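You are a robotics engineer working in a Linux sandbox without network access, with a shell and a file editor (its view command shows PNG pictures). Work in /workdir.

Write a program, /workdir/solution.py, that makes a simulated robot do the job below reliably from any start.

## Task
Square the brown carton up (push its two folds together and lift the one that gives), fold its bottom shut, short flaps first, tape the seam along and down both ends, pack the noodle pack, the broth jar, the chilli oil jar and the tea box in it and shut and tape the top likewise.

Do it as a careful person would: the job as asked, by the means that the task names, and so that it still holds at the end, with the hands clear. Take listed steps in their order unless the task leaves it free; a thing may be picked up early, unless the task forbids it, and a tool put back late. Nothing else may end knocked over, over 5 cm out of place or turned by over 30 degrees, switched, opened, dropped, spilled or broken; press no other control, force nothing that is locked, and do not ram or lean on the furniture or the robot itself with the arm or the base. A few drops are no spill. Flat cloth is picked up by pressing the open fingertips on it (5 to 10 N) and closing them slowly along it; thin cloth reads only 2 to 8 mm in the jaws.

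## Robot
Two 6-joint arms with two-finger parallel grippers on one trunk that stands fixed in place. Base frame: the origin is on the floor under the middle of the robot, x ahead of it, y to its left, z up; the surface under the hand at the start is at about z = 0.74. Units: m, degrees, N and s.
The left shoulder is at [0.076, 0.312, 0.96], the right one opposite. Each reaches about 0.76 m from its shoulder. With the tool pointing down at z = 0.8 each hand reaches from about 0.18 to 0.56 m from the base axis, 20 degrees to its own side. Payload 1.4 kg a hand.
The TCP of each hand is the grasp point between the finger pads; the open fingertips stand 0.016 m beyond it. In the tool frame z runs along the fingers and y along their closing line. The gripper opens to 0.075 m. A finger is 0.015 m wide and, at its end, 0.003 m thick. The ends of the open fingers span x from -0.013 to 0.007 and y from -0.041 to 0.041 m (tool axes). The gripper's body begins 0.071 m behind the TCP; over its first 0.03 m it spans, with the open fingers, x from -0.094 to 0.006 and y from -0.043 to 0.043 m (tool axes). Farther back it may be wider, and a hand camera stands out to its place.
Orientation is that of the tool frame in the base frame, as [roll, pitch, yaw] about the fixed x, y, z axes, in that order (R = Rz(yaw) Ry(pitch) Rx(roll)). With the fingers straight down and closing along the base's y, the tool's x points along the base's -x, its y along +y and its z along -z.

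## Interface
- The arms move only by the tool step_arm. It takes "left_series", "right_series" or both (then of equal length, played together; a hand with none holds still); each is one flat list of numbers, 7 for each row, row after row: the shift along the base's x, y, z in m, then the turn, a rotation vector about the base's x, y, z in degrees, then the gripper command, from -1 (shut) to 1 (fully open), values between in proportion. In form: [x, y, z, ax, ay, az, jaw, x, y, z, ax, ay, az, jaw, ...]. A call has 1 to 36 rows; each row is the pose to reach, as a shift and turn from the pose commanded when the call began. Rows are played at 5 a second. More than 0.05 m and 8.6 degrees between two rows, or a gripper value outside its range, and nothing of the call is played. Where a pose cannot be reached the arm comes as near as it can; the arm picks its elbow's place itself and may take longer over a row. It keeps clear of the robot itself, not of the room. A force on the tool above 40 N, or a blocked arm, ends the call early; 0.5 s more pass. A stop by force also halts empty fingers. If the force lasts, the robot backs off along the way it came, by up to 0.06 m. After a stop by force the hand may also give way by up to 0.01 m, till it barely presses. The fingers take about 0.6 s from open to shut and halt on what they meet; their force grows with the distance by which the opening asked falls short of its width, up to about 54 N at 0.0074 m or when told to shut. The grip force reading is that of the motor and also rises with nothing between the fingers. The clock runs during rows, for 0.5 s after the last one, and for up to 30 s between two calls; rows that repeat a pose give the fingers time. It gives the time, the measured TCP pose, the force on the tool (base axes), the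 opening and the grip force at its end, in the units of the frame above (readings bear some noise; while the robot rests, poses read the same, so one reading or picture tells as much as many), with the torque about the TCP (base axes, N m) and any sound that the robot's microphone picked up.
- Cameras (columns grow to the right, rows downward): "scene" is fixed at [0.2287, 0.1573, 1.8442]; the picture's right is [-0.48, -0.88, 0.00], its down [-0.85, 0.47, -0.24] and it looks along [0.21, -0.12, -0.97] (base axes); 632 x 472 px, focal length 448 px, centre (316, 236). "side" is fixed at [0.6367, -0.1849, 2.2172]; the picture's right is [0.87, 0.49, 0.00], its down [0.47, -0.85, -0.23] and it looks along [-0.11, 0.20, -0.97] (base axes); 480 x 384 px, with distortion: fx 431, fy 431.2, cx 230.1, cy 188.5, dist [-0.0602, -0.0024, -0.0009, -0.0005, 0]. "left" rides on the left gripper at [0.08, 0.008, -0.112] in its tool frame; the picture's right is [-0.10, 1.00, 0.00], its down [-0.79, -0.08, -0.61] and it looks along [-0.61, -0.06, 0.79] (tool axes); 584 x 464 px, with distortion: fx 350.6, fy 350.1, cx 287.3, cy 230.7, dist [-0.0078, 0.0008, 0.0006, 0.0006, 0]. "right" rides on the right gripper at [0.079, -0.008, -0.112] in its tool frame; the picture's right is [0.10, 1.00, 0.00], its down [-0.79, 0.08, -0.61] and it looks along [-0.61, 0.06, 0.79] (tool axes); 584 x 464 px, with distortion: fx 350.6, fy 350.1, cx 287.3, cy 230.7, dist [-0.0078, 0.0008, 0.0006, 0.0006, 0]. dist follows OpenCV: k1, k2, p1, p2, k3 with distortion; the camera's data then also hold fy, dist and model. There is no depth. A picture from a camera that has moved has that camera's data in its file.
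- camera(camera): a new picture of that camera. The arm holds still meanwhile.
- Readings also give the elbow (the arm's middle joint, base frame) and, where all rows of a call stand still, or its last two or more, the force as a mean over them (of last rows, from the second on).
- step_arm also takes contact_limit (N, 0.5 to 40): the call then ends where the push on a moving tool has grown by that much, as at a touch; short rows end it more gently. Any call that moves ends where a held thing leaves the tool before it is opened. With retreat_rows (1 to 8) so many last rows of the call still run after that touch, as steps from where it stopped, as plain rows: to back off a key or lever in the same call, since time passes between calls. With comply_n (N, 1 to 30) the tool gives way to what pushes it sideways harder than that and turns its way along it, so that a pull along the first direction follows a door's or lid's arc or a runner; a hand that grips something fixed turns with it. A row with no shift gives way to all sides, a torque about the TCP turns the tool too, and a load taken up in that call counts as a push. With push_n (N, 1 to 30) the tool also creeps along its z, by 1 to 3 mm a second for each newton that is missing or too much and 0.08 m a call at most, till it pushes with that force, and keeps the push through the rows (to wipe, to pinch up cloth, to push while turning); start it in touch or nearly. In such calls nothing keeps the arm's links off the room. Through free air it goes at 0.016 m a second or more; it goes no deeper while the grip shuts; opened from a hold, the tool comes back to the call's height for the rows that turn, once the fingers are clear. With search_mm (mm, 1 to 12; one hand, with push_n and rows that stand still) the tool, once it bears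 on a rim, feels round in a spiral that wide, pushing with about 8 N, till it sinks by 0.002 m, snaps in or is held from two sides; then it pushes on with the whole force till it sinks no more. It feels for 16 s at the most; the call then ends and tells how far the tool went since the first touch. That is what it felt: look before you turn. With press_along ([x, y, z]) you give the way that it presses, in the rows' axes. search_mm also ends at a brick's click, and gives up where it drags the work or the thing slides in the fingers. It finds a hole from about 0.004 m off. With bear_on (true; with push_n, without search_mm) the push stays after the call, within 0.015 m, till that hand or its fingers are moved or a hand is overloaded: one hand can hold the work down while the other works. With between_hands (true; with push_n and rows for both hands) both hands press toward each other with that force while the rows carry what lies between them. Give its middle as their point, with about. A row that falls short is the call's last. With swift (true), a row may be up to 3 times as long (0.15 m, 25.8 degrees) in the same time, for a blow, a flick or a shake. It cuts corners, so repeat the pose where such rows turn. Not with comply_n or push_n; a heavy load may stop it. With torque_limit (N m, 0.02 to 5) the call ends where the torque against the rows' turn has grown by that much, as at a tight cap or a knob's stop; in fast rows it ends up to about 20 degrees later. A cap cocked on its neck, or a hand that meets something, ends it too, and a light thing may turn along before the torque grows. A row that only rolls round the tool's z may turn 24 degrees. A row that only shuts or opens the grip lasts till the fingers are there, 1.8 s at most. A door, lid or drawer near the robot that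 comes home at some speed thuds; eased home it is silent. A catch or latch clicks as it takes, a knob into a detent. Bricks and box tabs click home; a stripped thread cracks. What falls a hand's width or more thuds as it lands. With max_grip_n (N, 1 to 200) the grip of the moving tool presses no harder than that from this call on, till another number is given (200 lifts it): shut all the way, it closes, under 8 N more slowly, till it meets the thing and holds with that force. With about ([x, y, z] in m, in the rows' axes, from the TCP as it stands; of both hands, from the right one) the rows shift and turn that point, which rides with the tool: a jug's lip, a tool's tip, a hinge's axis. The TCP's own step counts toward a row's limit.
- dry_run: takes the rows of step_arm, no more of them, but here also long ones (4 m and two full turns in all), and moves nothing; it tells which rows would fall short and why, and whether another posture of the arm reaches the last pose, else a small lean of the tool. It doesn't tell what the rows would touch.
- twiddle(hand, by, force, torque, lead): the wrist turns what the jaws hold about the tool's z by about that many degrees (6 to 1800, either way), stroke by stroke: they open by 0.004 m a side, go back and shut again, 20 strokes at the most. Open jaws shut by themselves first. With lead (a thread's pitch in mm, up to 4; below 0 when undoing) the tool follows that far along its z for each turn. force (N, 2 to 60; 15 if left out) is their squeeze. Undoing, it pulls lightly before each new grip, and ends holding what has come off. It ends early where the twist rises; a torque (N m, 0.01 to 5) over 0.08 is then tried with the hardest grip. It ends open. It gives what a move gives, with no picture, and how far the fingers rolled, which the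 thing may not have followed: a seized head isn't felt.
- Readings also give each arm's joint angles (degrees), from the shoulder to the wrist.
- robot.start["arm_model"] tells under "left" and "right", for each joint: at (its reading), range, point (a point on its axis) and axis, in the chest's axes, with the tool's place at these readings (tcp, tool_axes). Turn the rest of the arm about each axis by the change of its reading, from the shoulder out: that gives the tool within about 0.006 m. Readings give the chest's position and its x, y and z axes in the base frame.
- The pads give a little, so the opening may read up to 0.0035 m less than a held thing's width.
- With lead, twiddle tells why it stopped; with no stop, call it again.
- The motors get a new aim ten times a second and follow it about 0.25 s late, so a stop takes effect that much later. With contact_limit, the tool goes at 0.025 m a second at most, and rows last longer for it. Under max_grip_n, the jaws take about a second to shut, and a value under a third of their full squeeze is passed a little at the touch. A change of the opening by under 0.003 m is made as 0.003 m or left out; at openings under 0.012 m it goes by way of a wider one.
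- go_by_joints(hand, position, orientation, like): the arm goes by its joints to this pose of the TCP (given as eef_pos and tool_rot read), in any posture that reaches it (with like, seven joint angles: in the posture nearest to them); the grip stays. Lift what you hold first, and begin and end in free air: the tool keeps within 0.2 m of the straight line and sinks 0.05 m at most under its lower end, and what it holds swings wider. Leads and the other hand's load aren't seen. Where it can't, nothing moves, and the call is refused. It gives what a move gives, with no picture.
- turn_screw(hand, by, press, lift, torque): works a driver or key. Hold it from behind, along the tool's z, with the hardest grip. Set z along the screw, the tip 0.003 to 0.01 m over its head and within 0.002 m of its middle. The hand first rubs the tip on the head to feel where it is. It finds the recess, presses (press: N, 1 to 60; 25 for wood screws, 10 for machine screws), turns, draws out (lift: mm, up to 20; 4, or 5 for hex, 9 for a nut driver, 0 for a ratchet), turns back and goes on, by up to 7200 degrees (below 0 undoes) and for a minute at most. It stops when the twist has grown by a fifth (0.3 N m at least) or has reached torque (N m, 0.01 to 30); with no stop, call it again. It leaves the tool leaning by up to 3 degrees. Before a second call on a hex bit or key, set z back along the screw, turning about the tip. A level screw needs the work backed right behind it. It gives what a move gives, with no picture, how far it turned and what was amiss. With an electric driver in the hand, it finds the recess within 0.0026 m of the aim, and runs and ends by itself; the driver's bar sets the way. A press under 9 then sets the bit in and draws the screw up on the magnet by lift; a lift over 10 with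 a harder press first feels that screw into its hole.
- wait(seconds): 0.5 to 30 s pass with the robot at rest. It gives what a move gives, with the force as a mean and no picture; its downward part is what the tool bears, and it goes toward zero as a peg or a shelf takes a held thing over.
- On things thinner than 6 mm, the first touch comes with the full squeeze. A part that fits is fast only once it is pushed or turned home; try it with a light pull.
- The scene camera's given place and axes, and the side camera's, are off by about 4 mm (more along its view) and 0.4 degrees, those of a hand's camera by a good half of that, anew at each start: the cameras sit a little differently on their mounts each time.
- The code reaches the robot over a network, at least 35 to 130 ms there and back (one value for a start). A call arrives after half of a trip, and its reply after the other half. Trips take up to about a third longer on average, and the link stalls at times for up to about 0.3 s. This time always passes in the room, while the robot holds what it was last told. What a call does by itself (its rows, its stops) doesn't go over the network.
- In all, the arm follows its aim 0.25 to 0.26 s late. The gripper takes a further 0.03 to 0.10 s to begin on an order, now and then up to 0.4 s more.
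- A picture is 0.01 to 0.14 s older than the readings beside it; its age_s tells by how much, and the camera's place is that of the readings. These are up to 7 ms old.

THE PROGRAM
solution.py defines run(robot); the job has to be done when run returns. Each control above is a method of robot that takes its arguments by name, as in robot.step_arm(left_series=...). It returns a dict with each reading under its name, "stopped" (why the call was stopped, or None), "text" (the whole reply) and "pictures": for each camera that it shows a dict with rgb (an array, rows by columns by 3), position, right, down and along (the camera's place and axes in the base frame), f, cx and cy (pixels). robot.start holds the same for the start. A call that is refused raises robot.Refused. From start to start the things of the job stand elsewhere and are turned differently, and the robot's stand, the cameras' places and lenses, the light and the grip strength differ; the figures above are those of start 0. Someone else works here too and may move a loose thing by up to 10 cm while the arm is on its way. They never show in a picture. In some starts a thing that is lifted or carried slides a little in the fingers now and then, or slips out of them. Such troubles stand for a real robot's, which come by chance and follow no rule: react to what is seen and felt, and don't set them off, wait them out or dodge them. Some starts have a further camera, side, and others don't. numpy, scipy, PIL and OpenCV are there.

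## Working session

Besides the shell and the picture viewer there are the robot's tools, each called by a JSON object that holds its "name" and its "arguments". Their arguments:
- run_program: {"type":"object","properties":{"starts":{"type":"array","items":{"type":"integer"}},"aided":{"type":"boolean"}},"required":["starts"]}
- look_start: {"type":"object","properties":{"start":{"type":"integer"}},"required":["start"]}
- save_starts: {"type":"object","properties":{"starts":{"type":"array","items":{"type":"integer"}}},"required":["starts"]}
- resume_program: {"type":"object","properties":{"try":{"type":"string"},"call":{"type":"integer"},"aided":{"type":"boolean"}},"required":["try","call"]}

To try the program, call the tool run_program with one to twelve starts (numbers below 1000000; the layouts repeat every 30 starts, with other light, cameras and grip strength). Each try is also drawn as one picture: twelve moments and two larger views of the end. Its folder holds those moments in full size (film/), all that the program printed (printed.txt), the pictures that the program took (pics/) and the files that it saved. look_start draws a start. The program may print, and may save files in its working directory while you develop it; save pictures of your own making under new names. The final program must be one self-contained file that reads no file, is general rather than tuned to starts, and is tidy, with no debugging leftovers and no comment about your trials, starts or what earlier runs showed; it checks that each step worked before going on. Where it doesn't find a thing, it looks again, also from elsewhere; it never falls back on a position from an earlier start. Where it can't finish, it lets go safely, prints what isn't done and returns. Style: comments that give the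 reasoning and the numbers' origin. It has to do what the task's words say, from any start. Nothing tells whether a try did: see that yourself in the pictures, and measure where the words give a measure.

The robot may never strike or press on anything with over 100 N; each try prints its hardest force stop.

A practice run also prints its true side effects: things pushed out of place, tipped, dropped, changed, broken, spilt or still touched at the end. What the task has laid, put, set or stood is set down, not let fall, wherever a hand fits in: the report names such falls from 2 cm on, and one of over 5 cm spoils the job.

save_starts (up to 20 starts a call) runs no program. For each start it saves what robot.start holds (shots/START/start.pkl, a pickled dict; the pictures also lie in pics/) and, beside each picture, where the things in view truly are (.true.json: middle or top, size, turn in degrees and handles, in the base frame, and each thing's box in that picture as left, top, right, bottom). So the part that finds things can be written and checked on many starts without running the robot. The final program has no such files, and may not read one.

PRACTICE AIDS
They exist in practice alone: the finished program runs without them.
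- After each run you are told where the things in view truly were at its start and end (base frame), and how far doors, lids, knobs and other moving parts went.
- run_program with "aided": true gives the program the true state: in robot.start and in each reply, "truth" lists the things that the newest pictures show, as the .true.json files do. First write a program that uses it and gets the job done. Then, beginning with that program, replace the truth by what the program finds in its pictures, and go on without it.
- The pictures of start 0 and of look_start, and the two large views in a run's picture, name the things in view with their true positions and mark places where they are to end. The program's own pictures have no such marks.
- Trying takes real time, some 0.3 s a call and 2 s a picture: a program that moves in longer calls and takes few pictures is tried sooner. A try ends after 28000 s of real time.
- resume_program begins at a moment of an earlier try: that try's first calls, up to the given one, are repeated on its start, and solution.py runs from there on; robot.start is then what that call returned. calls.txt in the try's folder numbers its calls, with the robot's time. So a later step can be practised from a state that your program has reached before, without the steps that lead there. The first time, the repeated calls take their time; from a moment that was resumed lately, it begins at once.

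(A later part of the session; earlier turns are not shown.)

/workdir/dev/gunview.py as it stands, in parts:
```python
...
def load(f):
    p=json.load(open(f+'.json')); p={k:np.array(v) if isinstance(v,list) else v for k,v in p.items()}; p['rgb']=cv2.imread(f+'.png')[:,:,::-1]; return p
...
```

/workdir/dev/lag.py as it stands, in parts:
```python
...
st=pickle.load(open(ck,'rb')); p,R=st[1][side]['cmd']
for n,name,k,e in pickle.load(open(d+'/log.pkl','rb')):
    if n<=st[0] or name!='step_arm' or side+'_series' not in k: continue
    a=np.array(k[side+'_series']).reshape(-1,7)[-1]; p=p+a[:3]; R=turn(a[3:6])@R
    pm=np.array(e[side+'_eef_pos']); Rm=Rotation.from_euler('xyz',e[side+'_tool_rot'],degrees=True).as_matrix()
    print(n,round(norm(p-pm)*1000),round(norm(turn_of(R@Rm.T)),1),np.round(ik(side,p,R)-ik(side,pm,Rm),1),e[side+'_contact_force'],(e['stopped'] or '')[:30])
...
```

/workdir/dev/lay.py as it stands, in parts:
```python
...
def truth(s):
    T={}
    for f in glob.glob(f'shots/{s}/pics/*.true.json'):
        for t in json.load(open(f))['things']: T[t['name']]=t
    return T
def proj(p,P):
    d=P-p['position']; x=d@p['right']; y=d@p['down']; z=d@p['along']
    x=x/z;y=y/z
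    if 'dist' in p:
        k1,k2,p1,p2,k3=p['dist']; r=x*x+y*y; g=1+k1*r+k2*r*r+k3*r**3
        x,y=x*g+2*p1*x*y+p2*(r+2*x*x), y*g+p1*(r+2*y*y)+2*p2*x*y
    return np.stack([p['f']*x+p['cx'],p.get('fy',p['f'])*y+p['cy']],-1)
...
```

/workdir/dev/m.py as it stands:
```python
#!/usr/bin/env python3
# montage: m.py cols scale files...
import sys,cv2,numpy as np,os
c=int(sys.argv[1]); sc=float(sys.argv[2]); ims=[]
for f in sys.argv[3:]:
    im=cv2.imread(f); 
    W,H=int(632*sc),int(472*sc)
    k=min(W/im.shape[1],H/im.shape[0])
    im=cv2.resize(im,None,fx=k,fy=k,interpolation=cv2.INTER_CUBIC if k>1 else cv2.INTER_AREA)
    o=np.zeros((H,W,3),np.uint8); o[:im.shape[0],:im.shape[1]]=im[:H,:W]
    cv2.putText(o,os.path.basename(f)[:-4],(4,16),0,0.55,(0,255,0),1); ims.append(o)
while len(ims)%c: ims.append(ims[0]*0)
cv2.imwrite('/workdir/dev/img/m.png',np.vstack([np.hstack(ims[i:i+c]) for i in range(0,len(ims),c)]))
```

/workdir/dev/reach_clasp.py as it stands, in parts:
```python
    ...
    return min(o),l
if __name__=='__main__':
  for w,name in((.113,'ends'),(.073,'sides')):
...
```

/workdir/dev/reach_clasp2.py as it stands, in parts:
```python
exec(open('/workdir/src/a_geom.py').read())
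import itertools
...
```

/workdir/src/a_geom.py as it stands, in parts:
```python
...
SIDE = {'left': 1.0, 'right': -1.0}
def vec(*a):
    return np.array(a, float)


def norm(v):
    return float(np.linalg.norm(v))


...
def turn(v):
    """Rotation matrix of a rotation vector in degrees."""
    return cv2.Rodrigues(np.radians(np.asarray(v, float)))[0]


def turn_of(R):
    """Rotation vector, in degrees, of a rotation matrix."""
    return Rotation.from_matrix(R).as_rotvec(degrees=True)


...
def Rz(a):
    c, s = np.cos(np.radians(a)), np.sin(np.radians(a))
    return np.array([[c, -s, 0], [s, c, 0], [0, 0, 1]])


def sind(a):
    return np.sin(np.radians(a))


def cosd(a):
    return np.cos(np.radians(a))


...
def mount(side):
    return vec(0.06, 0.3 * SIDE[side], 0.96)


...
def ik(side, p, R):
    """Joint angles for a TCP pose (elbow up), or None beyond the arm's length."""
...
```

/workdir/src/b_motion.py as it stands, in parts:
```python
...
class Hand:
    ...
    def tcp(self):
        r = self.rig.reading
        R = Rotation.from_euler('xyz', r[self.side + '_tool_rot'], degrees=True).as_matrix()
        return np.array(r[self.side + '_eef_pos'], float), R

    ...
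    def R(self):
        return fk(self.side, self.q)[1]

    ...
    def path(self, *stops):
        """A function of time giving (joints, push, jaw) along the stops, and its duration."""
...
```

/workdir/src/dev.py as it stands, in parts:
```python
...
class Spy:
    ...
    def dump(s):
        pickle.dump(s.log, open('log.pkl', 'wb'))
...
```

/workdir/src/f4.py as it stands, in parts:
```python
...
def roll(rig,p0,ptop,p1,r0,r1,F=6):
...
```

{"name": "run_program", "arguments": {"starts": [0,7,13], "aided": true}}

```text
start 0: the program ran to its end; ended at 90 s after 53 calls; force stops 0; side effects: none; picture: runs/050_start0/film.png
truly, at the start (base frame, m): brown carton middle [0.494, 0.032, 0.742], turned -79.0 degrees; noodle pack middle [0.526, 0.315, 0.761], turned 98.0 degrees; brown carton inside top [0.455, 0.024, 0.813], turned -79.0 degrees; broth jar middle [0.611, -0.252, 0.773], turned -84.0 degrees; chilli oil jar middle [0.682, -0.185, 0.769], turned -12.0 degrees; tea box middle [0.739, 0.296, 0.77], turned -172.0 degrees; red tape gun middle [0.588, -0.437, 0.769], turned -8.0 degrees; brown carton right bottom flap middle [0.453, -0.16, 0.744], turned to -0.0 degrees (shut 90.0, open 0.0); brown carton back bottom flap middle [0.441, -0.121, 0.751], turned to 0.0 degrees (shut 90.0, open 0.0)
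truly, at the end (base frame, m): brown carton middle [0.494, 0.032, 0.742], turned -79.0 degrees; noodle pack middle [0.526, 0.315, 0.761], turned 98.0 degrees; brown carton inside top [0.455, 0.024, 0.813], turned -79.0 degrees; broth jar middle [0.611, -0.252, 0.773], turned -84.0 degrees; chilli oil jar middle [0.682, -0.185, 0.769], turned -12.0 degrees; tea box middle [0.739, 0.296, 0.77], turned -172.0 degrees; red tape gun middle [0.588, -0.437, 0.769], turned -8.0 degrees; brown carton right bottom flap middle [0.453, -0.16, 0.744], turned to -0.0 degrees (shut 90.0, open 0.0)
truly, parts that move: brown carton right bottom flap turns from 90 (shut) to 0 (open) degrees: -0 at the start, -0 to -0 on the way, -0 at the end; brown carton back bottom flap turns from 90 (shut) to 0 (open) degrees: 0 at the start, 0 to 0 on the way, 0 at the end; brown carton left bottom flap turns from 90 (shut) to 0 (open) degrees: 0 at the start, 0 to 0 on the way, 0 at the end; brown carton left wall turns from 90 (shut) to 0 (open) degrees: 2 at the start, 2 to 2 on the way, 2 at the end; brown carton left top flap turns from 90 (shut) to 0 (open) degrees: 0 at the start, 0 to 0 on the way, 0 at the end; brown carton front bottom flap turns from 90 (shut) to 0 (open) degrees: 0 at the start, 0 to 0 on the way, 0 at the end; brown carton front top flap turns from 90 (shut) to 0 (open) degrees: 0 at the start, 0 to 0 on the way, 0 at the end; brown carton back wall turns from 90 (shut) to 0 (open) degrees: 178 at the start, 178 to 178 on the way, 178 at the end
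slack 1l:4 1r:4 3l:4 28l:-90 29r:4 35r:11 37r:8 39r:8 52r:8

start 7: the program ran to its end; ended at 75 s after 47 calls; force stops 0; side effects: none; picture: runs/050_start7/film.png
truly, at the start (base frame, m): brown carton middle [0.437, -0.039, 0.742], turned -94.0 degrees; noodle pack middle [0.593, 0.168, 0.761], turned -123.0 degrees; brown carton inside top [0.397, -0.036, 0.813], turned -94.0 degrees; broth jar middle [0.541, -0.354, 0.773], turned 19.0 degrees; chilli oil jar middle [0.643, -0.308, 0.769], turned 47.0 degrees; tea box middle [0.391, 0.272, 0.77], turned -21.0 degrees; brown carton left bottom flap middle [0.362, 0.007, 0.748], turned to 0.0 degrees (shut 90.0, open 0.0); brown carton front bottom flap middle [0.355, -0.033, 0.742], turned to 0.0 degrees (shut 90.0, open 0.0); brown carton left wall middle [0.439, 0.001, 0.748], turned to 2.0 degrees (shut 90.0, open 0.0); brown carton back bottom flap middle [0.346, -0.172, 0.751], turned to 0.0 degrees (shut 90.0, open 0.0); brown carton right bottom flap middle [0.347, -0.213, 0.744], turned to -0.0 degrees (shut 90.0, open 0.0); brown carton back wall middle [0.427, -0.178, 0.751], turned to 178.0 degrees (shut 90.0, open 0.0); brown carton right wall middle [0.424, -0.218, 0.744], turned to 2.0 degrees (shut 90.0, open 0.0); brown carton left top flap middle [0.517, -0.004, 0.748], turned to 0.0 degrees (shut 90.0, open 0.0); brown carton front top flap middle [0.518, -0.044, 0.742], turned to 0.0 degrees (shut 90.0, open 0.0); brown carton back top flap middle [0.508, -0.184, 0.751], turned to 0.0 degrees (shut 90.0, open 0.0)
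truly, at the end (base frame, m): noodle pack middle [0.593, 0.168, 0.761], turned -123.0 degrees; brown carton inside top [0.397, -0.036, 0.813], turned -94.0 degrees; broth jar middle [0.541, -0.354, 0.773], turned 19.0 degrees; chilli oil jar middle [0.643, -0.308, 0.769], turned 47.0 degrees; tea box middle [0.391, 0.272, 0.77], turned -21.0 degrees; brown carton right bottom flap middle [0.347, -0.213, 0.744], turned to -0.0 degrees (shut 90.0, open 0.0); brown carton back bottom flap middle [0.346, -0.172, 0.751], turned to 0.0 degrees (shut 90.0, open 0.0); brown carton right wall middle [0.424, -0.218, 0.744], turned to 2.0 degrees (shut 90.0, open 0.0); brown carton back wall middle [0.427, -0.178, 0.751], turned to 178.0 degrees (shut 90.0, open 0.0); brown carton right top flap middle [0.501, -0.224, 0.744], turned to -0.0 degrees (shut 90.0, open 0.0); brown carton back top flap middle [0.508, -0.184, 0.751], turned to 0.0 degrees (shut 90.0, open 0.0)
truly, parts that move: brown carton left bottom flap turns from 90 (shut) to 0 (open) degrees: 0 at the start, 0 to 0 on the way, 0 at the end; brown carton front bottom flap turns from 90 (shut) to 0 (open) degrees: 0 at the start, 0 to 0 on the way, 0 at the end; brown carton left wall turns from 90 (shut) to 0 (open) degrees: 2 at the start, 2 to 2 on the way, 2 at the end; brown carton back bottom flap turns from 90 (shut) to 0 (open) degrees: 0 at the start, 0 to 0 on the way, 0 at the end; brown carton right bottom flap turns from 90 (shut) to 0 (open) degrees: -0 at the start, -0 to -0 on the way, -0 at the end; brown carton back wall turns from 90 (shut) to 0 (open) degrees: 178 at the start, 178 to 178 on the way, 178 at the end; brown carton right wall turns from 90 (shut) to 0 (open) degrees: 2 at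 the start, 2 to 2 on the way, 2 at the end; brown carton left top flap turns from 90 (shut) to 0 (open) degrees: 0 at the start, 0 to 0 on the way, 0 at the end
  (43) right hand out of reach, : row 14 (row 14: the arm would meet the robot's body; short by 0.007 m and 6.0 degrees)
  (45) right hand out of reach, : row 1 (row 1: the arm would meet the robot's body; short by 0.015 m and 8.0 degrees)
slack 1l:4 1r:2 3l:4 5l:11 7l:11 13l:8 15l:8 17l:9 20l:9 26l:9 28l:8 30r:4 32r:9 34r:9 36r:11 40r:10 42r:10 46r:8

start 13: the program ran to its end; ended at 98 s after 56 calls; force stops 0; side effects: none; picture: runs/050_start13/film.png
truly, at the start (base frame, m): noodle pack middle [0.35, 0.31, 0.761], turned 17.0 degrees; brown carton inside top [0.499, 0.112, 0.813], turned -165.0 degrees; broth jar middle [0.485, -0.206, 0.773], turned 42.0 degrees; chilli oil jar middle [0.711, -0.144, 0.769], turned -132.0 degrees; tea box middle [0.639, 0.348, 0.77], turned 161.0 degrees; red tape gun middle [0.597, -0.405, 0.769], turned 7.0 degrees; brown carton right top flap middle [0.355, -0.047, 0.744], turned to -0.0 degrees (shut 90.0, open 0.0); brown carton back top flap middle [0.395, -0.041, 0.751], turned to 0.0 degrees (shut 90.0, open 0.0)
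truly, at the end (base frame, m): brown carton middle [0.509, 0.074, 0.742], turned -165.0 degrees; noodle pack middle [0.35, 0.31, 0.761], turned 17.0 degrees; brown carton inside top [0.499, 0.112, 0.813], turned -165.0 degrees; broth jar middle [0.485, -0.206, 0.773], turned 42.0 degrees; chilli oil jar middle [0.711, -0.144, 0.769], turned -132.0 degrees; tea box middle [0.639, 0.348, 0.77], turned 161.0 degrees; brown carton back bottom flap middle [0.353, 0.117, 0.751], turned to 0.0 degrees (shut 90.0, open 0.0); red tape gun middle [0.597, -0.405, 0.769], turned 7.0 degrees
truly, parts that move: brown carton right top flap turns from 90 (shut) to 0 (open) degrees: -0 at the start, -0 to -0 on the way, -0 at the end; brown carton back top flap turns from 90 (shut) to 0 (open) degrees: 0 at the start, 0 to 0 on the way, 0 at the end; brown carton back bottom flap turns from 90 (shut) to 0 (open) degrees: 0 at the start, 0 to 0 on the way, 0 at the end; brown carton right bottom flap turns from 90 (shut) to 0 (open) degrees: -0 at the start, -0 to -0 on the way, -0 at the end; brown carton front bottom flap turns from 90 (shut) to 0 (open) degrees: 0 at the start, 0 to 0 on the way, 0 at the end; brown carton back wall turns from 90 (shut) to 0 (open) degrees: 178 at the start, 178 to 178 on the way, 178 at the end; brown carton left bottom flap turns from 90 (shut) to 0 (open) degrees: 0 at the start, 0 to 0 on the way, 0 at the end; brown carton left wall turns from 90 (shut) to 0 (open) degrees: 2 at the start, 2 to 2 on the way, 2 at the end
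slack 1l:4 1r:4 3l:4 5l:11 7l:11 9l:9 11l:9 13l:9 24l:10 26l:9 28l:8 30r:4 32r:10 34r:10 38r:11 40r:11 51r:10 53r:10 55r:8
```

```bash
cd /workdir && python3 dev/m.py 6 .36 runs/050_start0/c*_{left,right}.jpg; python3 - <<'E'
import sys; sys.path.insert(0,'dev')
from lay import *
T=truth(7); T.update(truth(0)); 
T=truth(7)
i=T['brown carton inside']; a=np.radians(i['yaw']); u=np.array([np.cos(a),np.sin(a),0]); v=np.array([-u[1],u[0],0]); c=np.array(i['top'])*[1,1,0]+.039*v
for k,t in T.items():
    if 'carton' in k and 'centre' in t:
        f=lambda p:np.round([(np.array(p)-c)@u,(np.array(p)-c)@v,p[2]],4)
        print(k,f(t['centre']),t.get('size'),'pivot' in t and f(t['pivot']),[f(h) for h in t.get('handles',[])])
E
```

```text
brown carton [2.00e-04 1.10e-03 7.42e-01] [0.22, 0.091, 0.004] False []
brown carton left bottom flap [-0.0405 -0.0769  0.748 ] None [-0.04   -0.0408  0.748 ] [array([-0.0175, -0.1044,  0.749 ])]
brown carton front bottom flap [-1.00e-04 -8.11e-02  7.42e-01] None [-6.00e-04 -4.51e-02  7.42e-01] [array([-0.0363, -0.1077,  0.742 ])]
brown carton left wall [-3.98e-02  3.00e-04  7.48e-01] None [2.93e-02 1.00e-04 7.49e-01] []
brown carton back bottom flap [ 0.1392 -0.0804  0.751 ] None [ 0.1398 -0.0453  0.751 ] [array([ 0.1752, -0.1079,  0.751 ])]
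brown carton right bottom flap [ 0.1801 -0.0765  0.744 ] None [ 0.1796 -0.0415  0.744 ] [array([ 0.1579, -0.1041,  0.743 ])]
brown carton back wall [0.1396 0.0008 0.751 ] None [2.499e-01 5.000e-04 7.490e-01] []
brown carton right wall [1.797e-01 6.000e-04 7.440e-01] None [1.095e-01 7.000e-04 7.430e-01] []
brown carton left top flap [-0.0403  0.0785  0.748 ] None [-0.0398  0.0424  0.748 ] [array([-0.0402,  0.1055,  0.748 ])]
brown carton front top flap [-5.00e-04  8.23e-02  7.42e-01] None [1.00e-04 4.62e-02 7.42e-01] [array([-3.000e-04,  1.093e-01,  7.420e-01])]
brown carton back top flap [0.1399 0.0821 0.751 ] None [0.1394 0.0459 0.751 ] [array([0.14  , 0.1091, 0.751 ])]
```

View /workdir/dev/img/m.png

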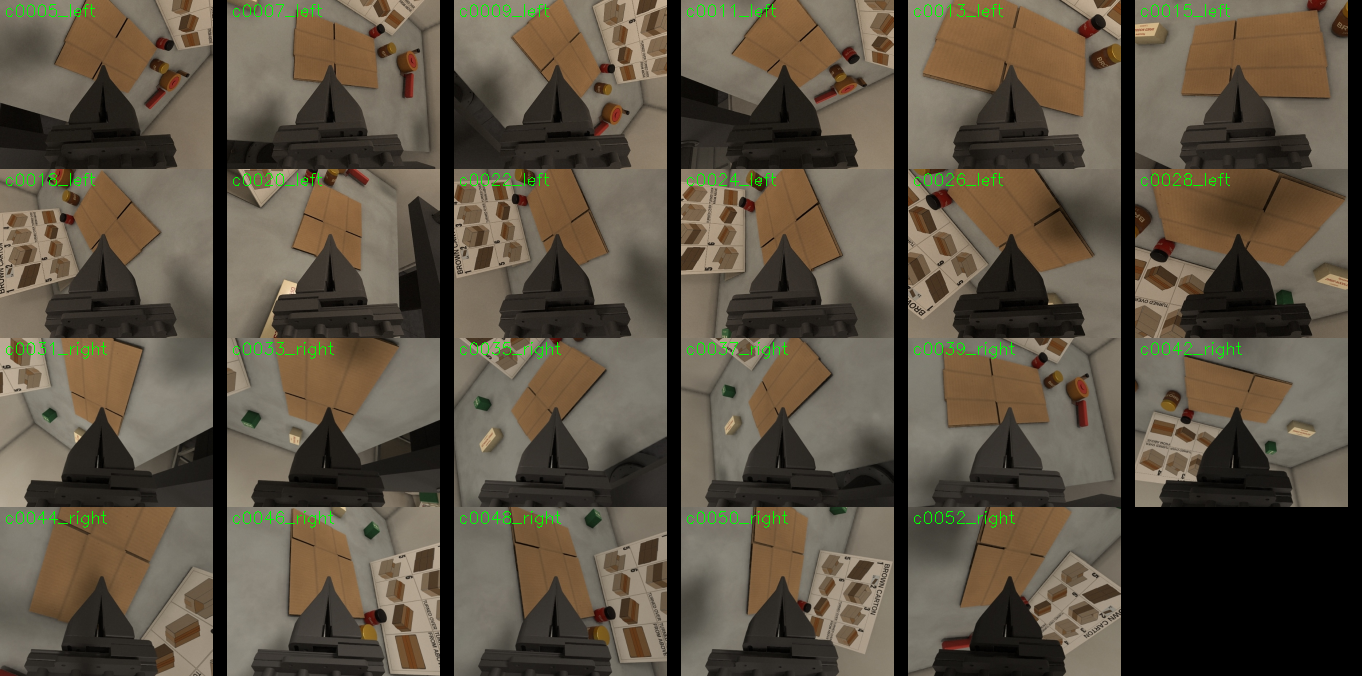

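```bash
cd /workdir && python3 dev/z.py 2 1.5 runs/050_start0/c0015_left.jpg:100,10,560,290 runs/050_start0/c0028_left.jpg:40,0,584,290; cat dev/z.py
```

```text
#!/usr/bin/env python3
# z.py cols scale  file:x0,y0,x1,y1 ...
import sys,cv2,numpy as np,os
c=int(sys.argv[1]); sc=float(sys.argv[2]); ims=[]
for a in sys.argv[3:]:
    f,b=a.split(':'); x0,y0,x1,y1=map(int,b.split(','))
    im=cv2.imread(f)[y0:y1,x0:x1]; im=(255*(im/255.)**0.7).astype(np.uint8)
    im=cv2.resize(im,None,fx=sc,fy=sc,interpolation=cv2.INTER_CUBIC)
    cv2.putText(im,os.path.basename(f)[:-4],(4,16),0,0.55,(0,255,0),1); ims.append(im)
H=max(i.shape[0] for i in ims);W=max(i.shape[1] for i in ims)
ims=[np.pad(i,((0,H-i.shape[0]),(0,W-i.shape[1]),(0,0))) for i in ims]
while len(ims)%c: ims.append(ims[0]*0)
cv2.imwrite('/workdir/dev/img/m.png',np.vstack([np.hstack(ims[i:i+c]) for i in range(0,len(ims),c)]))
```

View /workdir/dev/img/m.png

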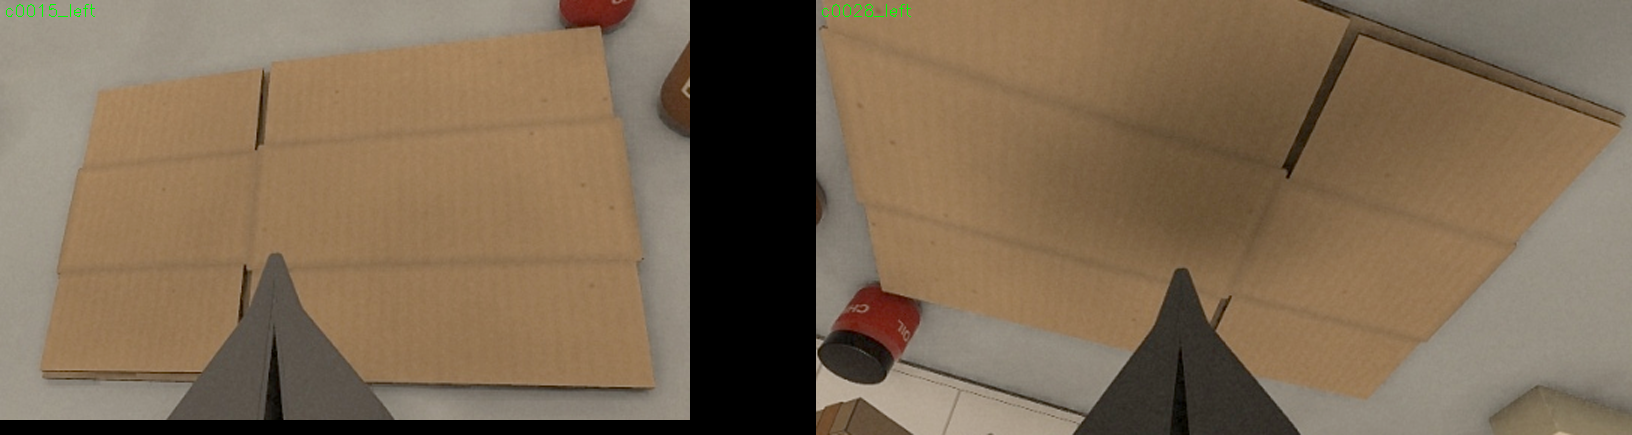

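```bash
cd /workdir && cat > dev/col.py <<'E'
import sys; sys.path.insert(0,'dev')
from lay import *
np.set_printoptions(precision=2,suppress=True,linewidth=200)
S={}
def samp(p,P):
    P=np.array(P,float).reshape(-1,3); uv=proj(p,P); H,W=p['rgb'].shape[:2]
    ok=(uv[:,0]>3)&(uv[:,0]<W-4)&(uv[:,1]>3)&(uv[:,1]<H-4)
    if ok.sum()<1: return None
    im=cv2.blur(p['rgb'].astype(np.float32)+2,(3,3)); u=uv[ok].round().astype(int); c=np.log(im[u[:,1],u[:,0]])
    return np.median(np.c_[c[:,0]-c[:,1],c[:,1]-c[:,2],c.mean(1)],0)
for s in range(30):
    d=pickle.load(open(f'shots/{s}/start.pkl','rb')); T=truth(s)
    for cam in ('scene','side'):
        if cam not in d['pictures']: continue
        p=d['pictures'][cam]
        tb=samp(p,[[x,y,.74] for x in np.linspace(.28,.7,20) for y in np.linspace(-.5,.5,40)])
        S.setdefault('table abs',[]).append(tb*[1,1,0]+[0,0,np.exp(tb[2])/100])
        def add(k,P):
            c=samp(p,P)
            if c is not None: S.setdefault(k,[]).append(c-tb)
        for n,t in T.items():
            if 'size' not in t or 'centre' not in t: continue
            c=np.array(t['centre']); a=np.radians(t['yaw']); u=np.array([np.cos(a),np.sin(a),0]); v=np.array([-u[1],u[0],0]); z=np.array([0,0,1.])
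            if n=='brown carton': add('card',[c+i*u+j*v+.008*z for i in (-.05,0,.1,.2) for j in (-.08,0,.08)])
            elif 'gun' in n:
                add('handle',[c+i*u-.0174*v+.015*z for i in (-.12,-.1,-.08)]); add('hub',[c+.038*u+.009*v+.025*z+i*u for i in (-.02,.02)]); add('roll',[c+.038*u+.009*v+.025*z+.046*(np.cos(b)*u+np.sin(b)*v) for b in range(6)])
            else:
                add(n+' top',[c+t['size'][2]/2*z+i*u+j*v for i in (-.012,0,.012) for j in (-.012,0,.012)])
                e=(p['position']-c)*[1,1,0]
                if np.linalg.norm(e)>.4: e/=np.linalg.norm(e); add(n+' side',[c+e*t['size'][1]/2+k*z for k in (-.02,-.012,-.005)])
for k,v in S.items():
    v=np.array(v); print(f'{k:22}',len(v),*[np.percentile(v[:,i],[0,10,50,90,100]) for i in range(3)])
E
python3 dev/col.py
```

```text
table abs              59 [-0.09 -0.04  0.01  0.06  0.09] [-0.07  0.03  0.08  0.12  0.21] [0.74 0.99 1.22 1.44 1.68]
card                   37 [0.18 0.22 0.24 0.25 0.25] [0.23 0.31 0.32 0.33 0.34] [-0.43 -0.28 -0.2  -0.08  0.02]
noodle pack top        59 [-0.01  0.03  0.12  0.15  0.19] [-0.08  0.01  0.16  0.18  0.22] [-1.34 -0.49  0.28  0.48  0.57]
broth jar top          59 [-0.01  0.03  0.2   0.23  0.24] [-0.03  0.14  0.84  0.92  0.96] [-1.03 -0.42 -0.19  0.21  0.56]
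broth jar side         39 [-0.    0.03  0.31  0.43  0.5 ] [-0.04 -0.    0.32  0.43  0.57] [-1.38 -1.26 -1.   -0.55  0.09]
chilli oil jar top     59 [-0.01  0.01  0.04  0.07  0.16] [-0.1  -0.09 -0.04  0.01  0.11] [-1.82 -1.65 -1.41 -0.81  0.61]
chilli oil jar side    45 [-0.    0.04  0.81  1.21  1.42] [-0.02  0.    0.11  0.18  0.24] [-1.88 -1.35 -0.94 -0.45 -0.27]
tea box top            59 [-0.49 -0.41 -0.35 -0.1   0.03] [-0.1   0.07  0.29  0.33  0.38] [-1.17 -0.5  -0.31  0.07  0.53]
tea box side           39 [-0.64 -0.57 -0.4  -0.19  0.03] [-0.03  0.18  0.33  0.41  0.48] [-1.36 -1.3  -1.03 -0.58  0.15]
handle                 31 [0.01 0.09 0.93 1.03 1.1 ] [-0.02  0.05  0.07  0.11  0.2 ] [-1.22 -1.05 -0.55 -0.41  0.32]
hub                    35 [0.01 0.02 1.01 1.08 1.1 ] [-0.03 -0.01  0.1   0.15  0.18] [-1.13 -0.69 -0.57  0.15  0.66]
roll                   35 [0.01 0.03 0.42 0.45 0.48] [-0.03 -0.    0.58  0.69  0.72] [-0.67 -0.6  -0.35  0.15  0.64]
noodle pack side       36 [-0.02  0.02  0.07  0.09  0.2 ] [-0.03  0.04  0.16  0.2   0.23] [-1.94 -0.88 -0.25  0.37  0.52]
carton leaflet top     2 [0.03 0.04 0.08 0.12 0.13] [0.04 0.05 0.1  0.15 0.17] [-0.26 -0.19  0.09  0.37  0.44]
carton leaflet side    1 [0.24 0.24 0.24 0.24 0.24] [0.32 0.32 0.32 0.32 0.32] [-0.26 -0.26 -0.26 -0.26 -0.26]
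```

```bash
cd /workdir && mkdir -p dev/v && cat > dev/v/core.py <<'E'
exec(open('/workdir/src/a_geom.py').read())
import pickle,glob,json
np.set_printoptions(precision=4, suppress=True, linewidth=200)
CORNERS=np.array([[i,j,k] for i in(-1,1) for j in(-1,1) for k in(-1,1)])*.5
def slab(c,a,b,t): return c+CORNERS@np.array([a,b,t])
def carton(theta=2,flaps=np.zeros(8),P=(.214,.134,.07,.07,.0455,.0415,.004,.22,.14)):
    e=vec(cosd(theta),0,sind(theta)); m=vec(-sind(theta),0,cosd(theta)); t=P[6]
    walls=[(0*X,X,Z,1),(.11*X+.07*e,e,m,0),(.11*X+.14*e-.11*X+.004*Z,X,-Z,1),(-.11*X+.07*e+.004*m,e,-m,0)]
    out=[]
    for i,(c,a,inw,long) in enumerate(walls):
        h=P[4] if long else P[5]
        out.append(slab(c,a*(P[7] if long else P[8]),Y*2*h,inw*t))
        for k,s in enumerate((-1,1)):
            f=flaps[i+4*k]; d=s*Y*cosd(f)+inw*sind(f); Lf=P[2] if long else P[3]
            out.append(slab(c+s*h*Y+d*Lf/2,a*(P[0] if long else P[1]),d*Lf,np.cross(a,d)*t))
    return np.array(out)
class View:
    def __init__(s,rgb,cam,name,rd,white=None):
        s.name=name; s.rd=rd; s.rgb=rgb; s.eye=np.array(cam['position'],float); A=np.column_stack([cam['right'],cam['down'],cam['along']])
        U,_,V=np.linalg.svd(A); s.axes=U@V
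        s.f=vec(cam['f'],cam.get('fy',cam['f'])); s.c=vec(cam['cx'],cam['cy']); s.k=cam.get('dist',[0]*5)
        g=np.log(cv2.GaussianBlur(rgb.astype(np.float32),(0,0),.7)+2); s.raw=np.dstack([g[...,0]-g[...,1],g[...,1]-g[...,2],g.mean(2)])
        s.H,s.W=rgb.shape[:2]
        if white is None:
            P=np.array([[x,y,.74] for x in np.linspace(.26,.7,45) for y in np.linspace(-.5,.5,100)]); uv=s.px(P); ok=(uv>2).all(1)&(uv<(s.W-3,s.H-3)).all(1)
            c=s.raw[uv[ok,1].astype(int),uv[ok,0].astype(int)]; c=c[(c[:,2]>np.percentile(c[:,2],90)-.5)&(c[:,0]<.17)]; white=np.median(c,0)
        s.white=white; s.col=(s.raw-white).astype(np.float32); s.hidden=np.zeros((s.H,s.W),np.uint8)
        if name in SIDE:
            s.q=np.delete(np.array(rd[name+'_joint angles'],float),2); p=np.array(rd[name+'_eef_pos']); R=Rotation.from_euler('xyz',rd[name+'_tool_rot'],degrees=True).as_matrix()
            s.tcp=(p,R); s.mount=(R.T@(s.eye-p),R.T@s.axes); w=rd[name+'_width']/2; s.q=ik(name,p,R)
            for sg in(-1,1):
                F=[[x,sg*(w+y),.02] for x in(-.016,.01) for y in(-.003,.007)]+[[x,sg*(w+y),-.05] for x in(-.02,.022) for y in(-.004,.036)]
                cv2.fillConvexPoly(s.hidden,cv2.convexHull(s.px(p+np.array(F)@R.T).astype(np.int32)),1)
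            s.hidden[335:]=1
    def px(s,P,pose=None):
        eye,A=pose or (s.eye,s.axes); d=(P-eye)@A; z=np.maximum(d[...,2],.02); x,y=d[...,0]/z,d[...,1]/z
        k1,k2,p1,p2,k3=s.k; r=np.minimum(x*x+y*y,2); g=1+r*(k1+r*(k2+r*k3))
        return np.stack([x*g+2*p1*x*y+p2*(r+2*x*x),y*g+p1*(r+2*y*y)+2*p2*x*y],-1)*s.f+s.c
def outline(view,parts,pose=None,step=6):
    uv=view.px(parts,pose); m=np.zeros((view.H*2,view.W*2),np.uint8); out=[]; n=parts.shape[1]
    for k,p in enumerate(uv):
        h=cv2.convexHull(p.astype(np.float32),returnPoints=False)[:,0]; cv2.fillConvexPoly(m,np.round((p[h]*2+.5)*16).astype(np.int32),1,shift=4)
        for i,j in zip(h,np.roll(h,-1)):
            d=p[j]-p[i]; L=norm(d); c=int(min(L/step,150))
            for t in (np.arange(c)+.5)/max(c,1): out.append((k*n+i,k*n+j,t,d[1]/L,-d[0]/L))
    o=np.array(out); I,J,T,N=o[:,0].astype(int),o[:,1].astype(int),o[:,2:3],o[:,3:]
    V=parts.reshape(-1,3); p=view.px(V[I]*(1-T)+V[J]*T,pose); ok=(p>5).all(1)&(p<(view.W-6,view.H-6)).all(1)
    for d in (1.2,4):
        q=np.clip(np.round((p+d*N)*2+.5).astype(int),0,(view.W*2-1,view.H*2-1)); ok&=m[q[:,1],q[:,0]]==0
    return I[ok],J[ok],T[ok],N[ok],p[ok]
def edges(view,own,p,N,reach):
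    t=np.arange(-reach-4,reach+4.1,.5); g=(p[:,None]+t[None,:,None]*N[:,None]).astype(np.float32)
    prof=cv2.remap(own,g[...,0],g[...,1],cv2.INTER_LINEAR,borderMode=cv2.BORDER_REPLICATE); hid=cv2.remap(view.hidden,g[...,0],g[...,1],cv2.INTER_NEAREST,borderValue=1).astype(np.float32)
    S=np.cumsum(prof,1); Hs=np.cumsum(hid,1); k=np.arange(8,len(t)-8)
    ins=(S[:,k-2]-S[:,k-8])/6; outs=(S[:,k+8]-S[:,k+2])/6; step=(ins-outs)*(Hs[:,k+8]==Hs[:,k-8])
    near=(S[:,k]-S[:,k-4]-S[:,k+4]+S[:,k])/4
    sc=np.where((step>.5)&(outs<.35),near-.3*abs(t[k])/reach,-9); b=sc.argmax(1); r=np.arange(len(p)); ok=sc[r,b]>-1
    kb=k[b]; mid=(S[r,kb+4]-S[r,kb-4])/8; frac=(mid-outs[r,b])/np.maximum(ins[r,b]-outs[r,b],.1)
    d=t[kb]+.25+(np.clip(frac,0,1)-.5)*4
    return ok,p+d[:,None]*N
def cardness(v):
    c=v.col; return np.clip((c[...,0]*.24+c[...,1]*.32)/.16,0,1).astype(np.float32)
def load(run):
    L=pickle.load(open(run+'/log.pkl','rb')); out=[]; files=[f for f in sorted(glob.glob(run+'/pics/*.png'))]; W={}; rd=None
    cams=[x for x in L if x[1]=='camera']; files=files[-len(cams):]; fi=iter(files); last=None
    for n,name,k,e in L:
        if name=='camera':
            f=next(fi); assert k['camera'] in f
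            v=View(cv2.imread(f)[:,:,::-1],e['cam'],k['camera'],e,W.get(k['camera'])); W[k['camera']]=v.white; v.n=n; v.truth=e.get('truth'); out.append(v)
    return out
def draw(v,parts,pose,pts=None,k=1):
    im=cv2.resize((255*(v.rgb[:,:,::-1]/255.)**.7).astype(np.uint8),None,fx=k,fy=k,interpolation=cv2.INTER_CUBIC); h=cv2.resize(v.hidden,None,fx=k,fy=k,interpolation=0)>0; im[h]=im[h]*.6+(60,0,0)
    for p in outline(v,parts,pose)[4]: cv2.circle(im,tuple(np.round((p+.5)*k-.5).astype(int)),1,(0,255,0),-1)
    if pts is not None:
        for p in pts: cv2.circle(im,tuple(np.round((p+.5)*k-.5).astype(int)),1,(0,0,255),-1)
    return im
E
cat > dev/v/cal1.py <<'E'
exec(open('/workdir/dev/v/core.py').read())
import time
def truepose(V):
    # average the truth of all panels
    T={}
    for v in V: T.update({t['name']:t for t in v.truth})
    t=T['brown carton']; return np.array(t['centre'])*[1,1,0]+.742*Z,t['yaw']
def free(v,parts):
    pose=lambda x:(v.eye+x[:3]*.001,turn(x[3:])@v.axes); own=cardness(v); Vv=parts.reshape(-1,3)
    m=np.zeros((v.H,v.W),np.float32)
    for p in v.px(parts): cv2.fillConvexPoly(m,cv2.convexHull(p.astype(np.int32)),1)
    sc=cv2.resize((own*2-1)*(1-v.hidden),None,fx=.25,fy=.25,interpolation=cv2.INTER_AREA); m=cv2.resize(m,None,fx=.25,fy=.25,interpolation=cv2.INTER_AREA)
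    r=cv2.matchTemplate(np.pad(sc,14).astype(np.float32),m,cv2.TM_CCORR); j,i=np.unravel_index(r.argmax(),r.shape); du=(vec(i,j)-14)*4/v.f
    x=np.r_[0,0,0,v.axes@np.degrees(vec(du[1],-du[0],0))]
    for reach in (25,14,8,4,3):
        I,J,T,N,p=outline(v,parts,pose(x)); ok,e=edges(v,own,p,N,reach); I,J,T,N,e=I[ok],J[ok],T[ok],N[ok],e[ok]; P=Vv[I]*(1-T)+Vv[J]*T
        f=lambda x:np.r_[((v.px(P,pose(x))-e)*N).sum(1),x[:3]/60,x[3:]/20]
        s=least_squares(f,x,loss='cauchy',f_scale=max(.5,reach/6)); x=s.x
    return x,pose(x),(I,J,T,N,e),s.fun[:-6],len(ok)
if __name__=='__main__':
  out={}
  for s in (0,7,13):
    V=load(f'/workdir/runs/050_start{s}'); c,yaw=truepose(V); parts=c+carton()@Rz(yaw).T; ims=[]; rec=[]
    for v in V[1:]:
        t0=time.time(); x,pose,m,res,n=free(v,parts); tip=0*Z; rot=0*Z
        if v.name in SIDE:
            Rt=pose[1]@v.mount[1].T; tip=pose[0]-Rt@v.mount[0]-v.tcp[0]; rot=v.tcp[1].T@turn_of(Rt@v.tcp[1].T)
        print(s,v.n,v.name[0],f'{len(res)}/{n} med {np.median(abs(res)):.2f}',np.round(x,1),'tcp',np.round(tip*1e3),'rot(tool)',np.round(rot,1),np.round(v.q) if v.name in SIDE else '') if s==0 else 0
        ims.append(cv2.resize(draw(v,parts,pose,m[4]),(400,318),interpolation=cv2.INTER_AREA)); v.m=m; v.pose=pose; v.res=res; v.raw=v.col=v.rgb=v.hidden=None; rec.append(v.__dict__)
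    out[s]=(c,yaw,rec)
    if s==0: cv2.imwrite('/workdir/dev/img/m.png',np.vstack([np.hstack(ims[i:i+4]) for i in (0,4,14)]))
  pickle.dump(out,open('/workdir/dev/v/cal1.pkl','wb'))
E
time python3 dev/v/cal1.py
```

```text
Traceback (most recent call last):
  File "/workdir/dev/v/cal1.py", line 23, in <module>
    V=load(f'/workdir/runs/050_start{s}'); c,yaw=truepose(V); parts=c+carton()@Rz(yaw).T; ims=[]; rec=[]
  File "<string>", line 69, in load
  File "<string>", line 29, in __init__
KeyError: 'left_joint angles'

real	0m0.474s
user	0m0.531s
sys	0m0.072s
```

View /workdir/dev/img/m.png

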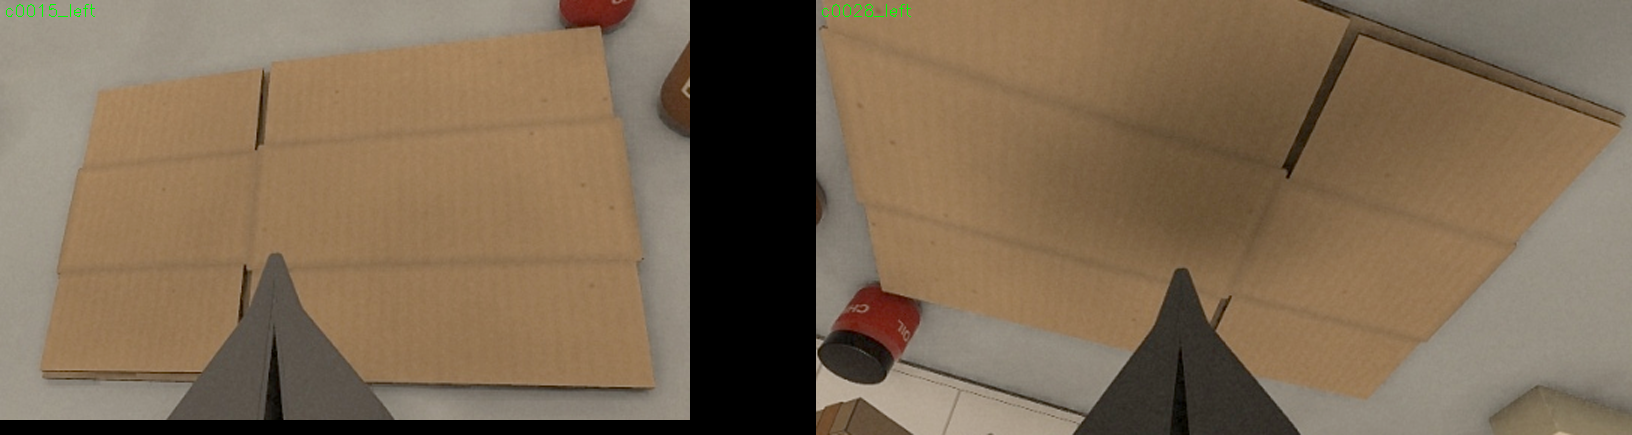

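```bash
cd /workdir && python3 - <<'E'
import pickle
L=pickle.load(open('runs/050_start0/log.pkl','rb'))
for x in L[3:5]: print(x[1],list(x[3].keys())); print(x[3]['text'][:700])
E
```

```text
step_arm ['stopped', 'text', 'clock', 'left_eef_pos', 'left_tool_rot', 'left_contact_force', 'left_mean force', 'left_ft_torque', 'left_width', 'left_grasp_force', 'left_joint angles', 'left_elbow', 'right_eef_pos', 'right_tool_rot', 'right_contact_force', 'right_mean force', 'right_ft_torque', 'right_width', 'right_grasp_force', 'right_joint angles', 'right_elbow', "left joints allow a turn about the tool's z of", 'chest position', 'chest axes', 'truth']
clock: 6.6
left_eef_pos: [0.4251, 0.1593, 1.008]
left_tool_rot: [147.3, -0.2, 54.7]
left_contact_force: [6.8, -1.6, 2.5]
left_mean force: [5.75, -1.86, 2.62]
left_ft_torque: [0.05, 0.09, 0.11]
left_width: 0.0
left_grasp_force: 41.1
left_joint angles: [25.1, -3.8, 0.0, 110.6, 40.9, 84.6, -98.7]
left_elbow: [0.0621, 0.299, 1.2229]
right_eef_pos: [0.2502, -0.4495, 1.0181]
right_tool_rot: [-179.9, 0.7, 179.9]
right_contact_force: [-0.1, 0.9, -2.6]
right_mean force: [-0.01, 1.33, -1.89]
right_ft_torque: [-0.07, -0.01, -0.05]
right_width: 0.0
right_grasp_force: 41.7
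right_joint angles: [-32.8, 1.2, 0.0, 94.6, 83.6, 89.7, -32.6]
right_elbow: [0.081, -0.3139, 1.2239]
left joints allow a turn about t
camera ['stopped', 'text', 'taken', 'truth', 'cam']
taken
```

```bash
cd /workdir && python3 - <<'E'
s=open('dev/v/core.py').read()
s=s.replace("        if name=='camera':\n            f=next","        if name!='camera': last=e\n        else:\n            f=next").replace("k['camera'],e,W.get","k['camera'],last,W.get").replace("s.q=np.delete(np.array(rd[name+'_joint angles'],float),2); ","")
open('dev/v/core.py','w').write(s)
E
time python3 dev/v/cal1.py
```

```text
0 3 s 110/111 med 0.16 [13.8 16.7 -6.6 -0.8  0.9 -0.1] tcp [0. 0. 0.] rot(tool) [0. 0. 0.] 
0 5 l 91/123 med 0.13 [ 2.6  0.1 -2.5  1.9  0.8 -1. ] tcp [-1.  3. -6.] rot(tool) [1.8 0.4 1.4] [ 25.  -4. 111.  41.  85. -99.]
0 7 l 111/150 med 0.10 [ 5.5 -0.9 -0.2  3.1 -0.  -1. ] tcp [ 4.  4. -4.] rot(tool) [1.1 0.1 3. ] [  64.  -28.  152.   11.  129. -100.]
0 9 l 108/153 med 0.10 [ 4.6  1.7  0.8  3.  -0.7 -1.6] tcp [ 4.  6. -2.] rot(tool) [-0.7  1.5  3. ] [ 70.  11.  93.  68. 131. -36.]
0 11 l 113/137 med 0.17 [ 5.1 -0.8 -0.5  1.2  1.2 -1.4] tcp [ 1.  2. -2.] rot(tool) [2.  0.2 0.9] [  11.   33.   60.   75.   68. -104.]
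0 13 l 137/186 med 0.12 [ 5.6 -2.7  1.9  3.3  0.5 -1.4] tcp [ 4.  3. -0.] rot(tool) [0.8 0.4 3.5] [ 65.  34. 111.  10. 139. -86.]
0 15 l 146/197 med 0.10 [ 8.  -7.7 -1.6  3.5  0.7 -0.9] tcp [ 7. -1.  0.] rot(tool) [1.2 0.5 3.4] [ 70.  53.  67.  62. 146. -92.]
0 18 l 88/141 med 0.08 [ 5.4  3.9 -8.3  0.3  1.2 -1.4] tcp [  2.   3. -10.] rot(tool) [-1.6  1.  -0.2] [ -8.  11. 114.  49.  32.  49.]
0 20 l 81/131 med 0.15 [ 5.7 -3.6 -7.6 -0.2  0.8 -1.9] tcp [ 1. -3. -7.] rot(tool) [-1.8 -1.  -0.1] [-18.  48.  77.  75.  20. 100.]
0 22 l 80/148 med 0.16 [ 7.5  6.  -5.3  1.7  1.8 -0.5] tcp [ 4.  8. -8.] rot(tool) [-2.4 -0.8 -0.1] [ 21. -23. 140.  18.  63. 101.]
0 24 l 77/136 med 0.07 [ 7.3  1.8 -3.3  1.2  1.6 -0.8] tcp [ 4.  2. -7.] rot(tool) [-2.  -0.4 -0.6] [  1.  14. 149. -26.  35.  93.]
0 26 l 96/144 med 0.10 [ 0.5  4.5 -4.7  3.1  1.3 -1.5] tcp [-0.  7. -4.] rot(tool) [-2.5 -1.2  2.4] [ 44.  22.  98.  32.  99. 106.]
0 28 l 119/167 med 0.09 [ 0.9  1.2 -1.8  3.6  1.2 -1.5] tcp [-0.  5. -1.] rot(tool) [-3.3 -0.8  2.2] [41. 58. 35. 77. 97. 76.]
0 31 r 76/109 med 0.06 [  3.6 -11.2  -3.4   1.1   3.9  -2.1] tcp [  2. -10.  -2.] rot(tool) [-2.9 -0.5  3.5] [ 11. -11. 124.  36.  76. -91.]
0 33 r 92/129 med 0.04 [-13.3  -7.4 -10.4   0.5   1.   -2.4] tcp [-10.  -6.  -9.] rot(tool) [ 0.1 -0.2  2.7] [  10.   30.   79.   61.   68. -100.]
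0 35 r 105/147 med 0.09 [ 7.8 -6.2  0.5 -0.2  1.4 -1.9] tcp [ 6. -9. -1.] rot(tool) [-2.2  0.2  0.8] [ 77.  -5. 126.  50. 145. -58.]
0 37 r 116/151 med 0.11 [  7.3 -11.6 -13.4   1.3   1.1  -0.4] tcp [  6. -10. -13.] rot(tool) [-0.4 -0.8  1.5] [ 59. -56. 164.  23. 128. -95.]
0 39 r 150/192 med 0.12 [ 10.8 -10.3  -3.4   0.5   0.   -1.9] tcp [  9. -11.  -4.] rot(tool) [-1.1 -0.9  1.3] [  77.   40.   79.   71.  150. -111.]
0 42 r 106/145 med 0.14 [-1.7  7.9  1.9 -0.9  2.1 -2.2] tcp [-4.  3. -2.] rot(tool) [0.6 2.4 2. ] [41.  5. 85. 75. 96. 18.]
0 44 r 114/165 med 0.05 [13.   2.5 -0.3 -0.2  2.9 -2.4] tcp [ 6.  0. -2.] rot(tool) [1.6 1.  3.2] [18. 54. 45. 77. 70. 76.]
0 46 r 90/147 med 0.08 [14.  -4.   5.6  1.7  3.2 -0.8] tcp [ 9. -2.  4.] rot(tool) [-0.2  1.2  3.5] [-18.  41. 101.  57.  22.  35.]
0 48 r 98/186 med 0.11 [13.3 -5.7  6.9  2.   3.5 -0.6] tcp [ 8. -3.  4.] rot(tool) [0.4 1.1 3.9] [-14.  22. 131.  10.  24.  71.]
0 50 r 79/131 med 0.12 [ 17.3 -10.1  26.1   1.    5.1  -0.8] tcp [  8. -10.  17.] rot(tool) [3.4 1.2 3.9] [ 19. -28. 142.  22.  69.  92.]
0 52 r 93/129 med 0.12 [55.2 13.3 85.4 -2.6 14.  -2.4] tcp [31.  5. 66.] rot(tool) [13.8  3.9  2.1] [ 50.   9. 111.  33. 109. 103.]
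real	0m4.637s
user	0m4.538s
sys	0m0.306s
```

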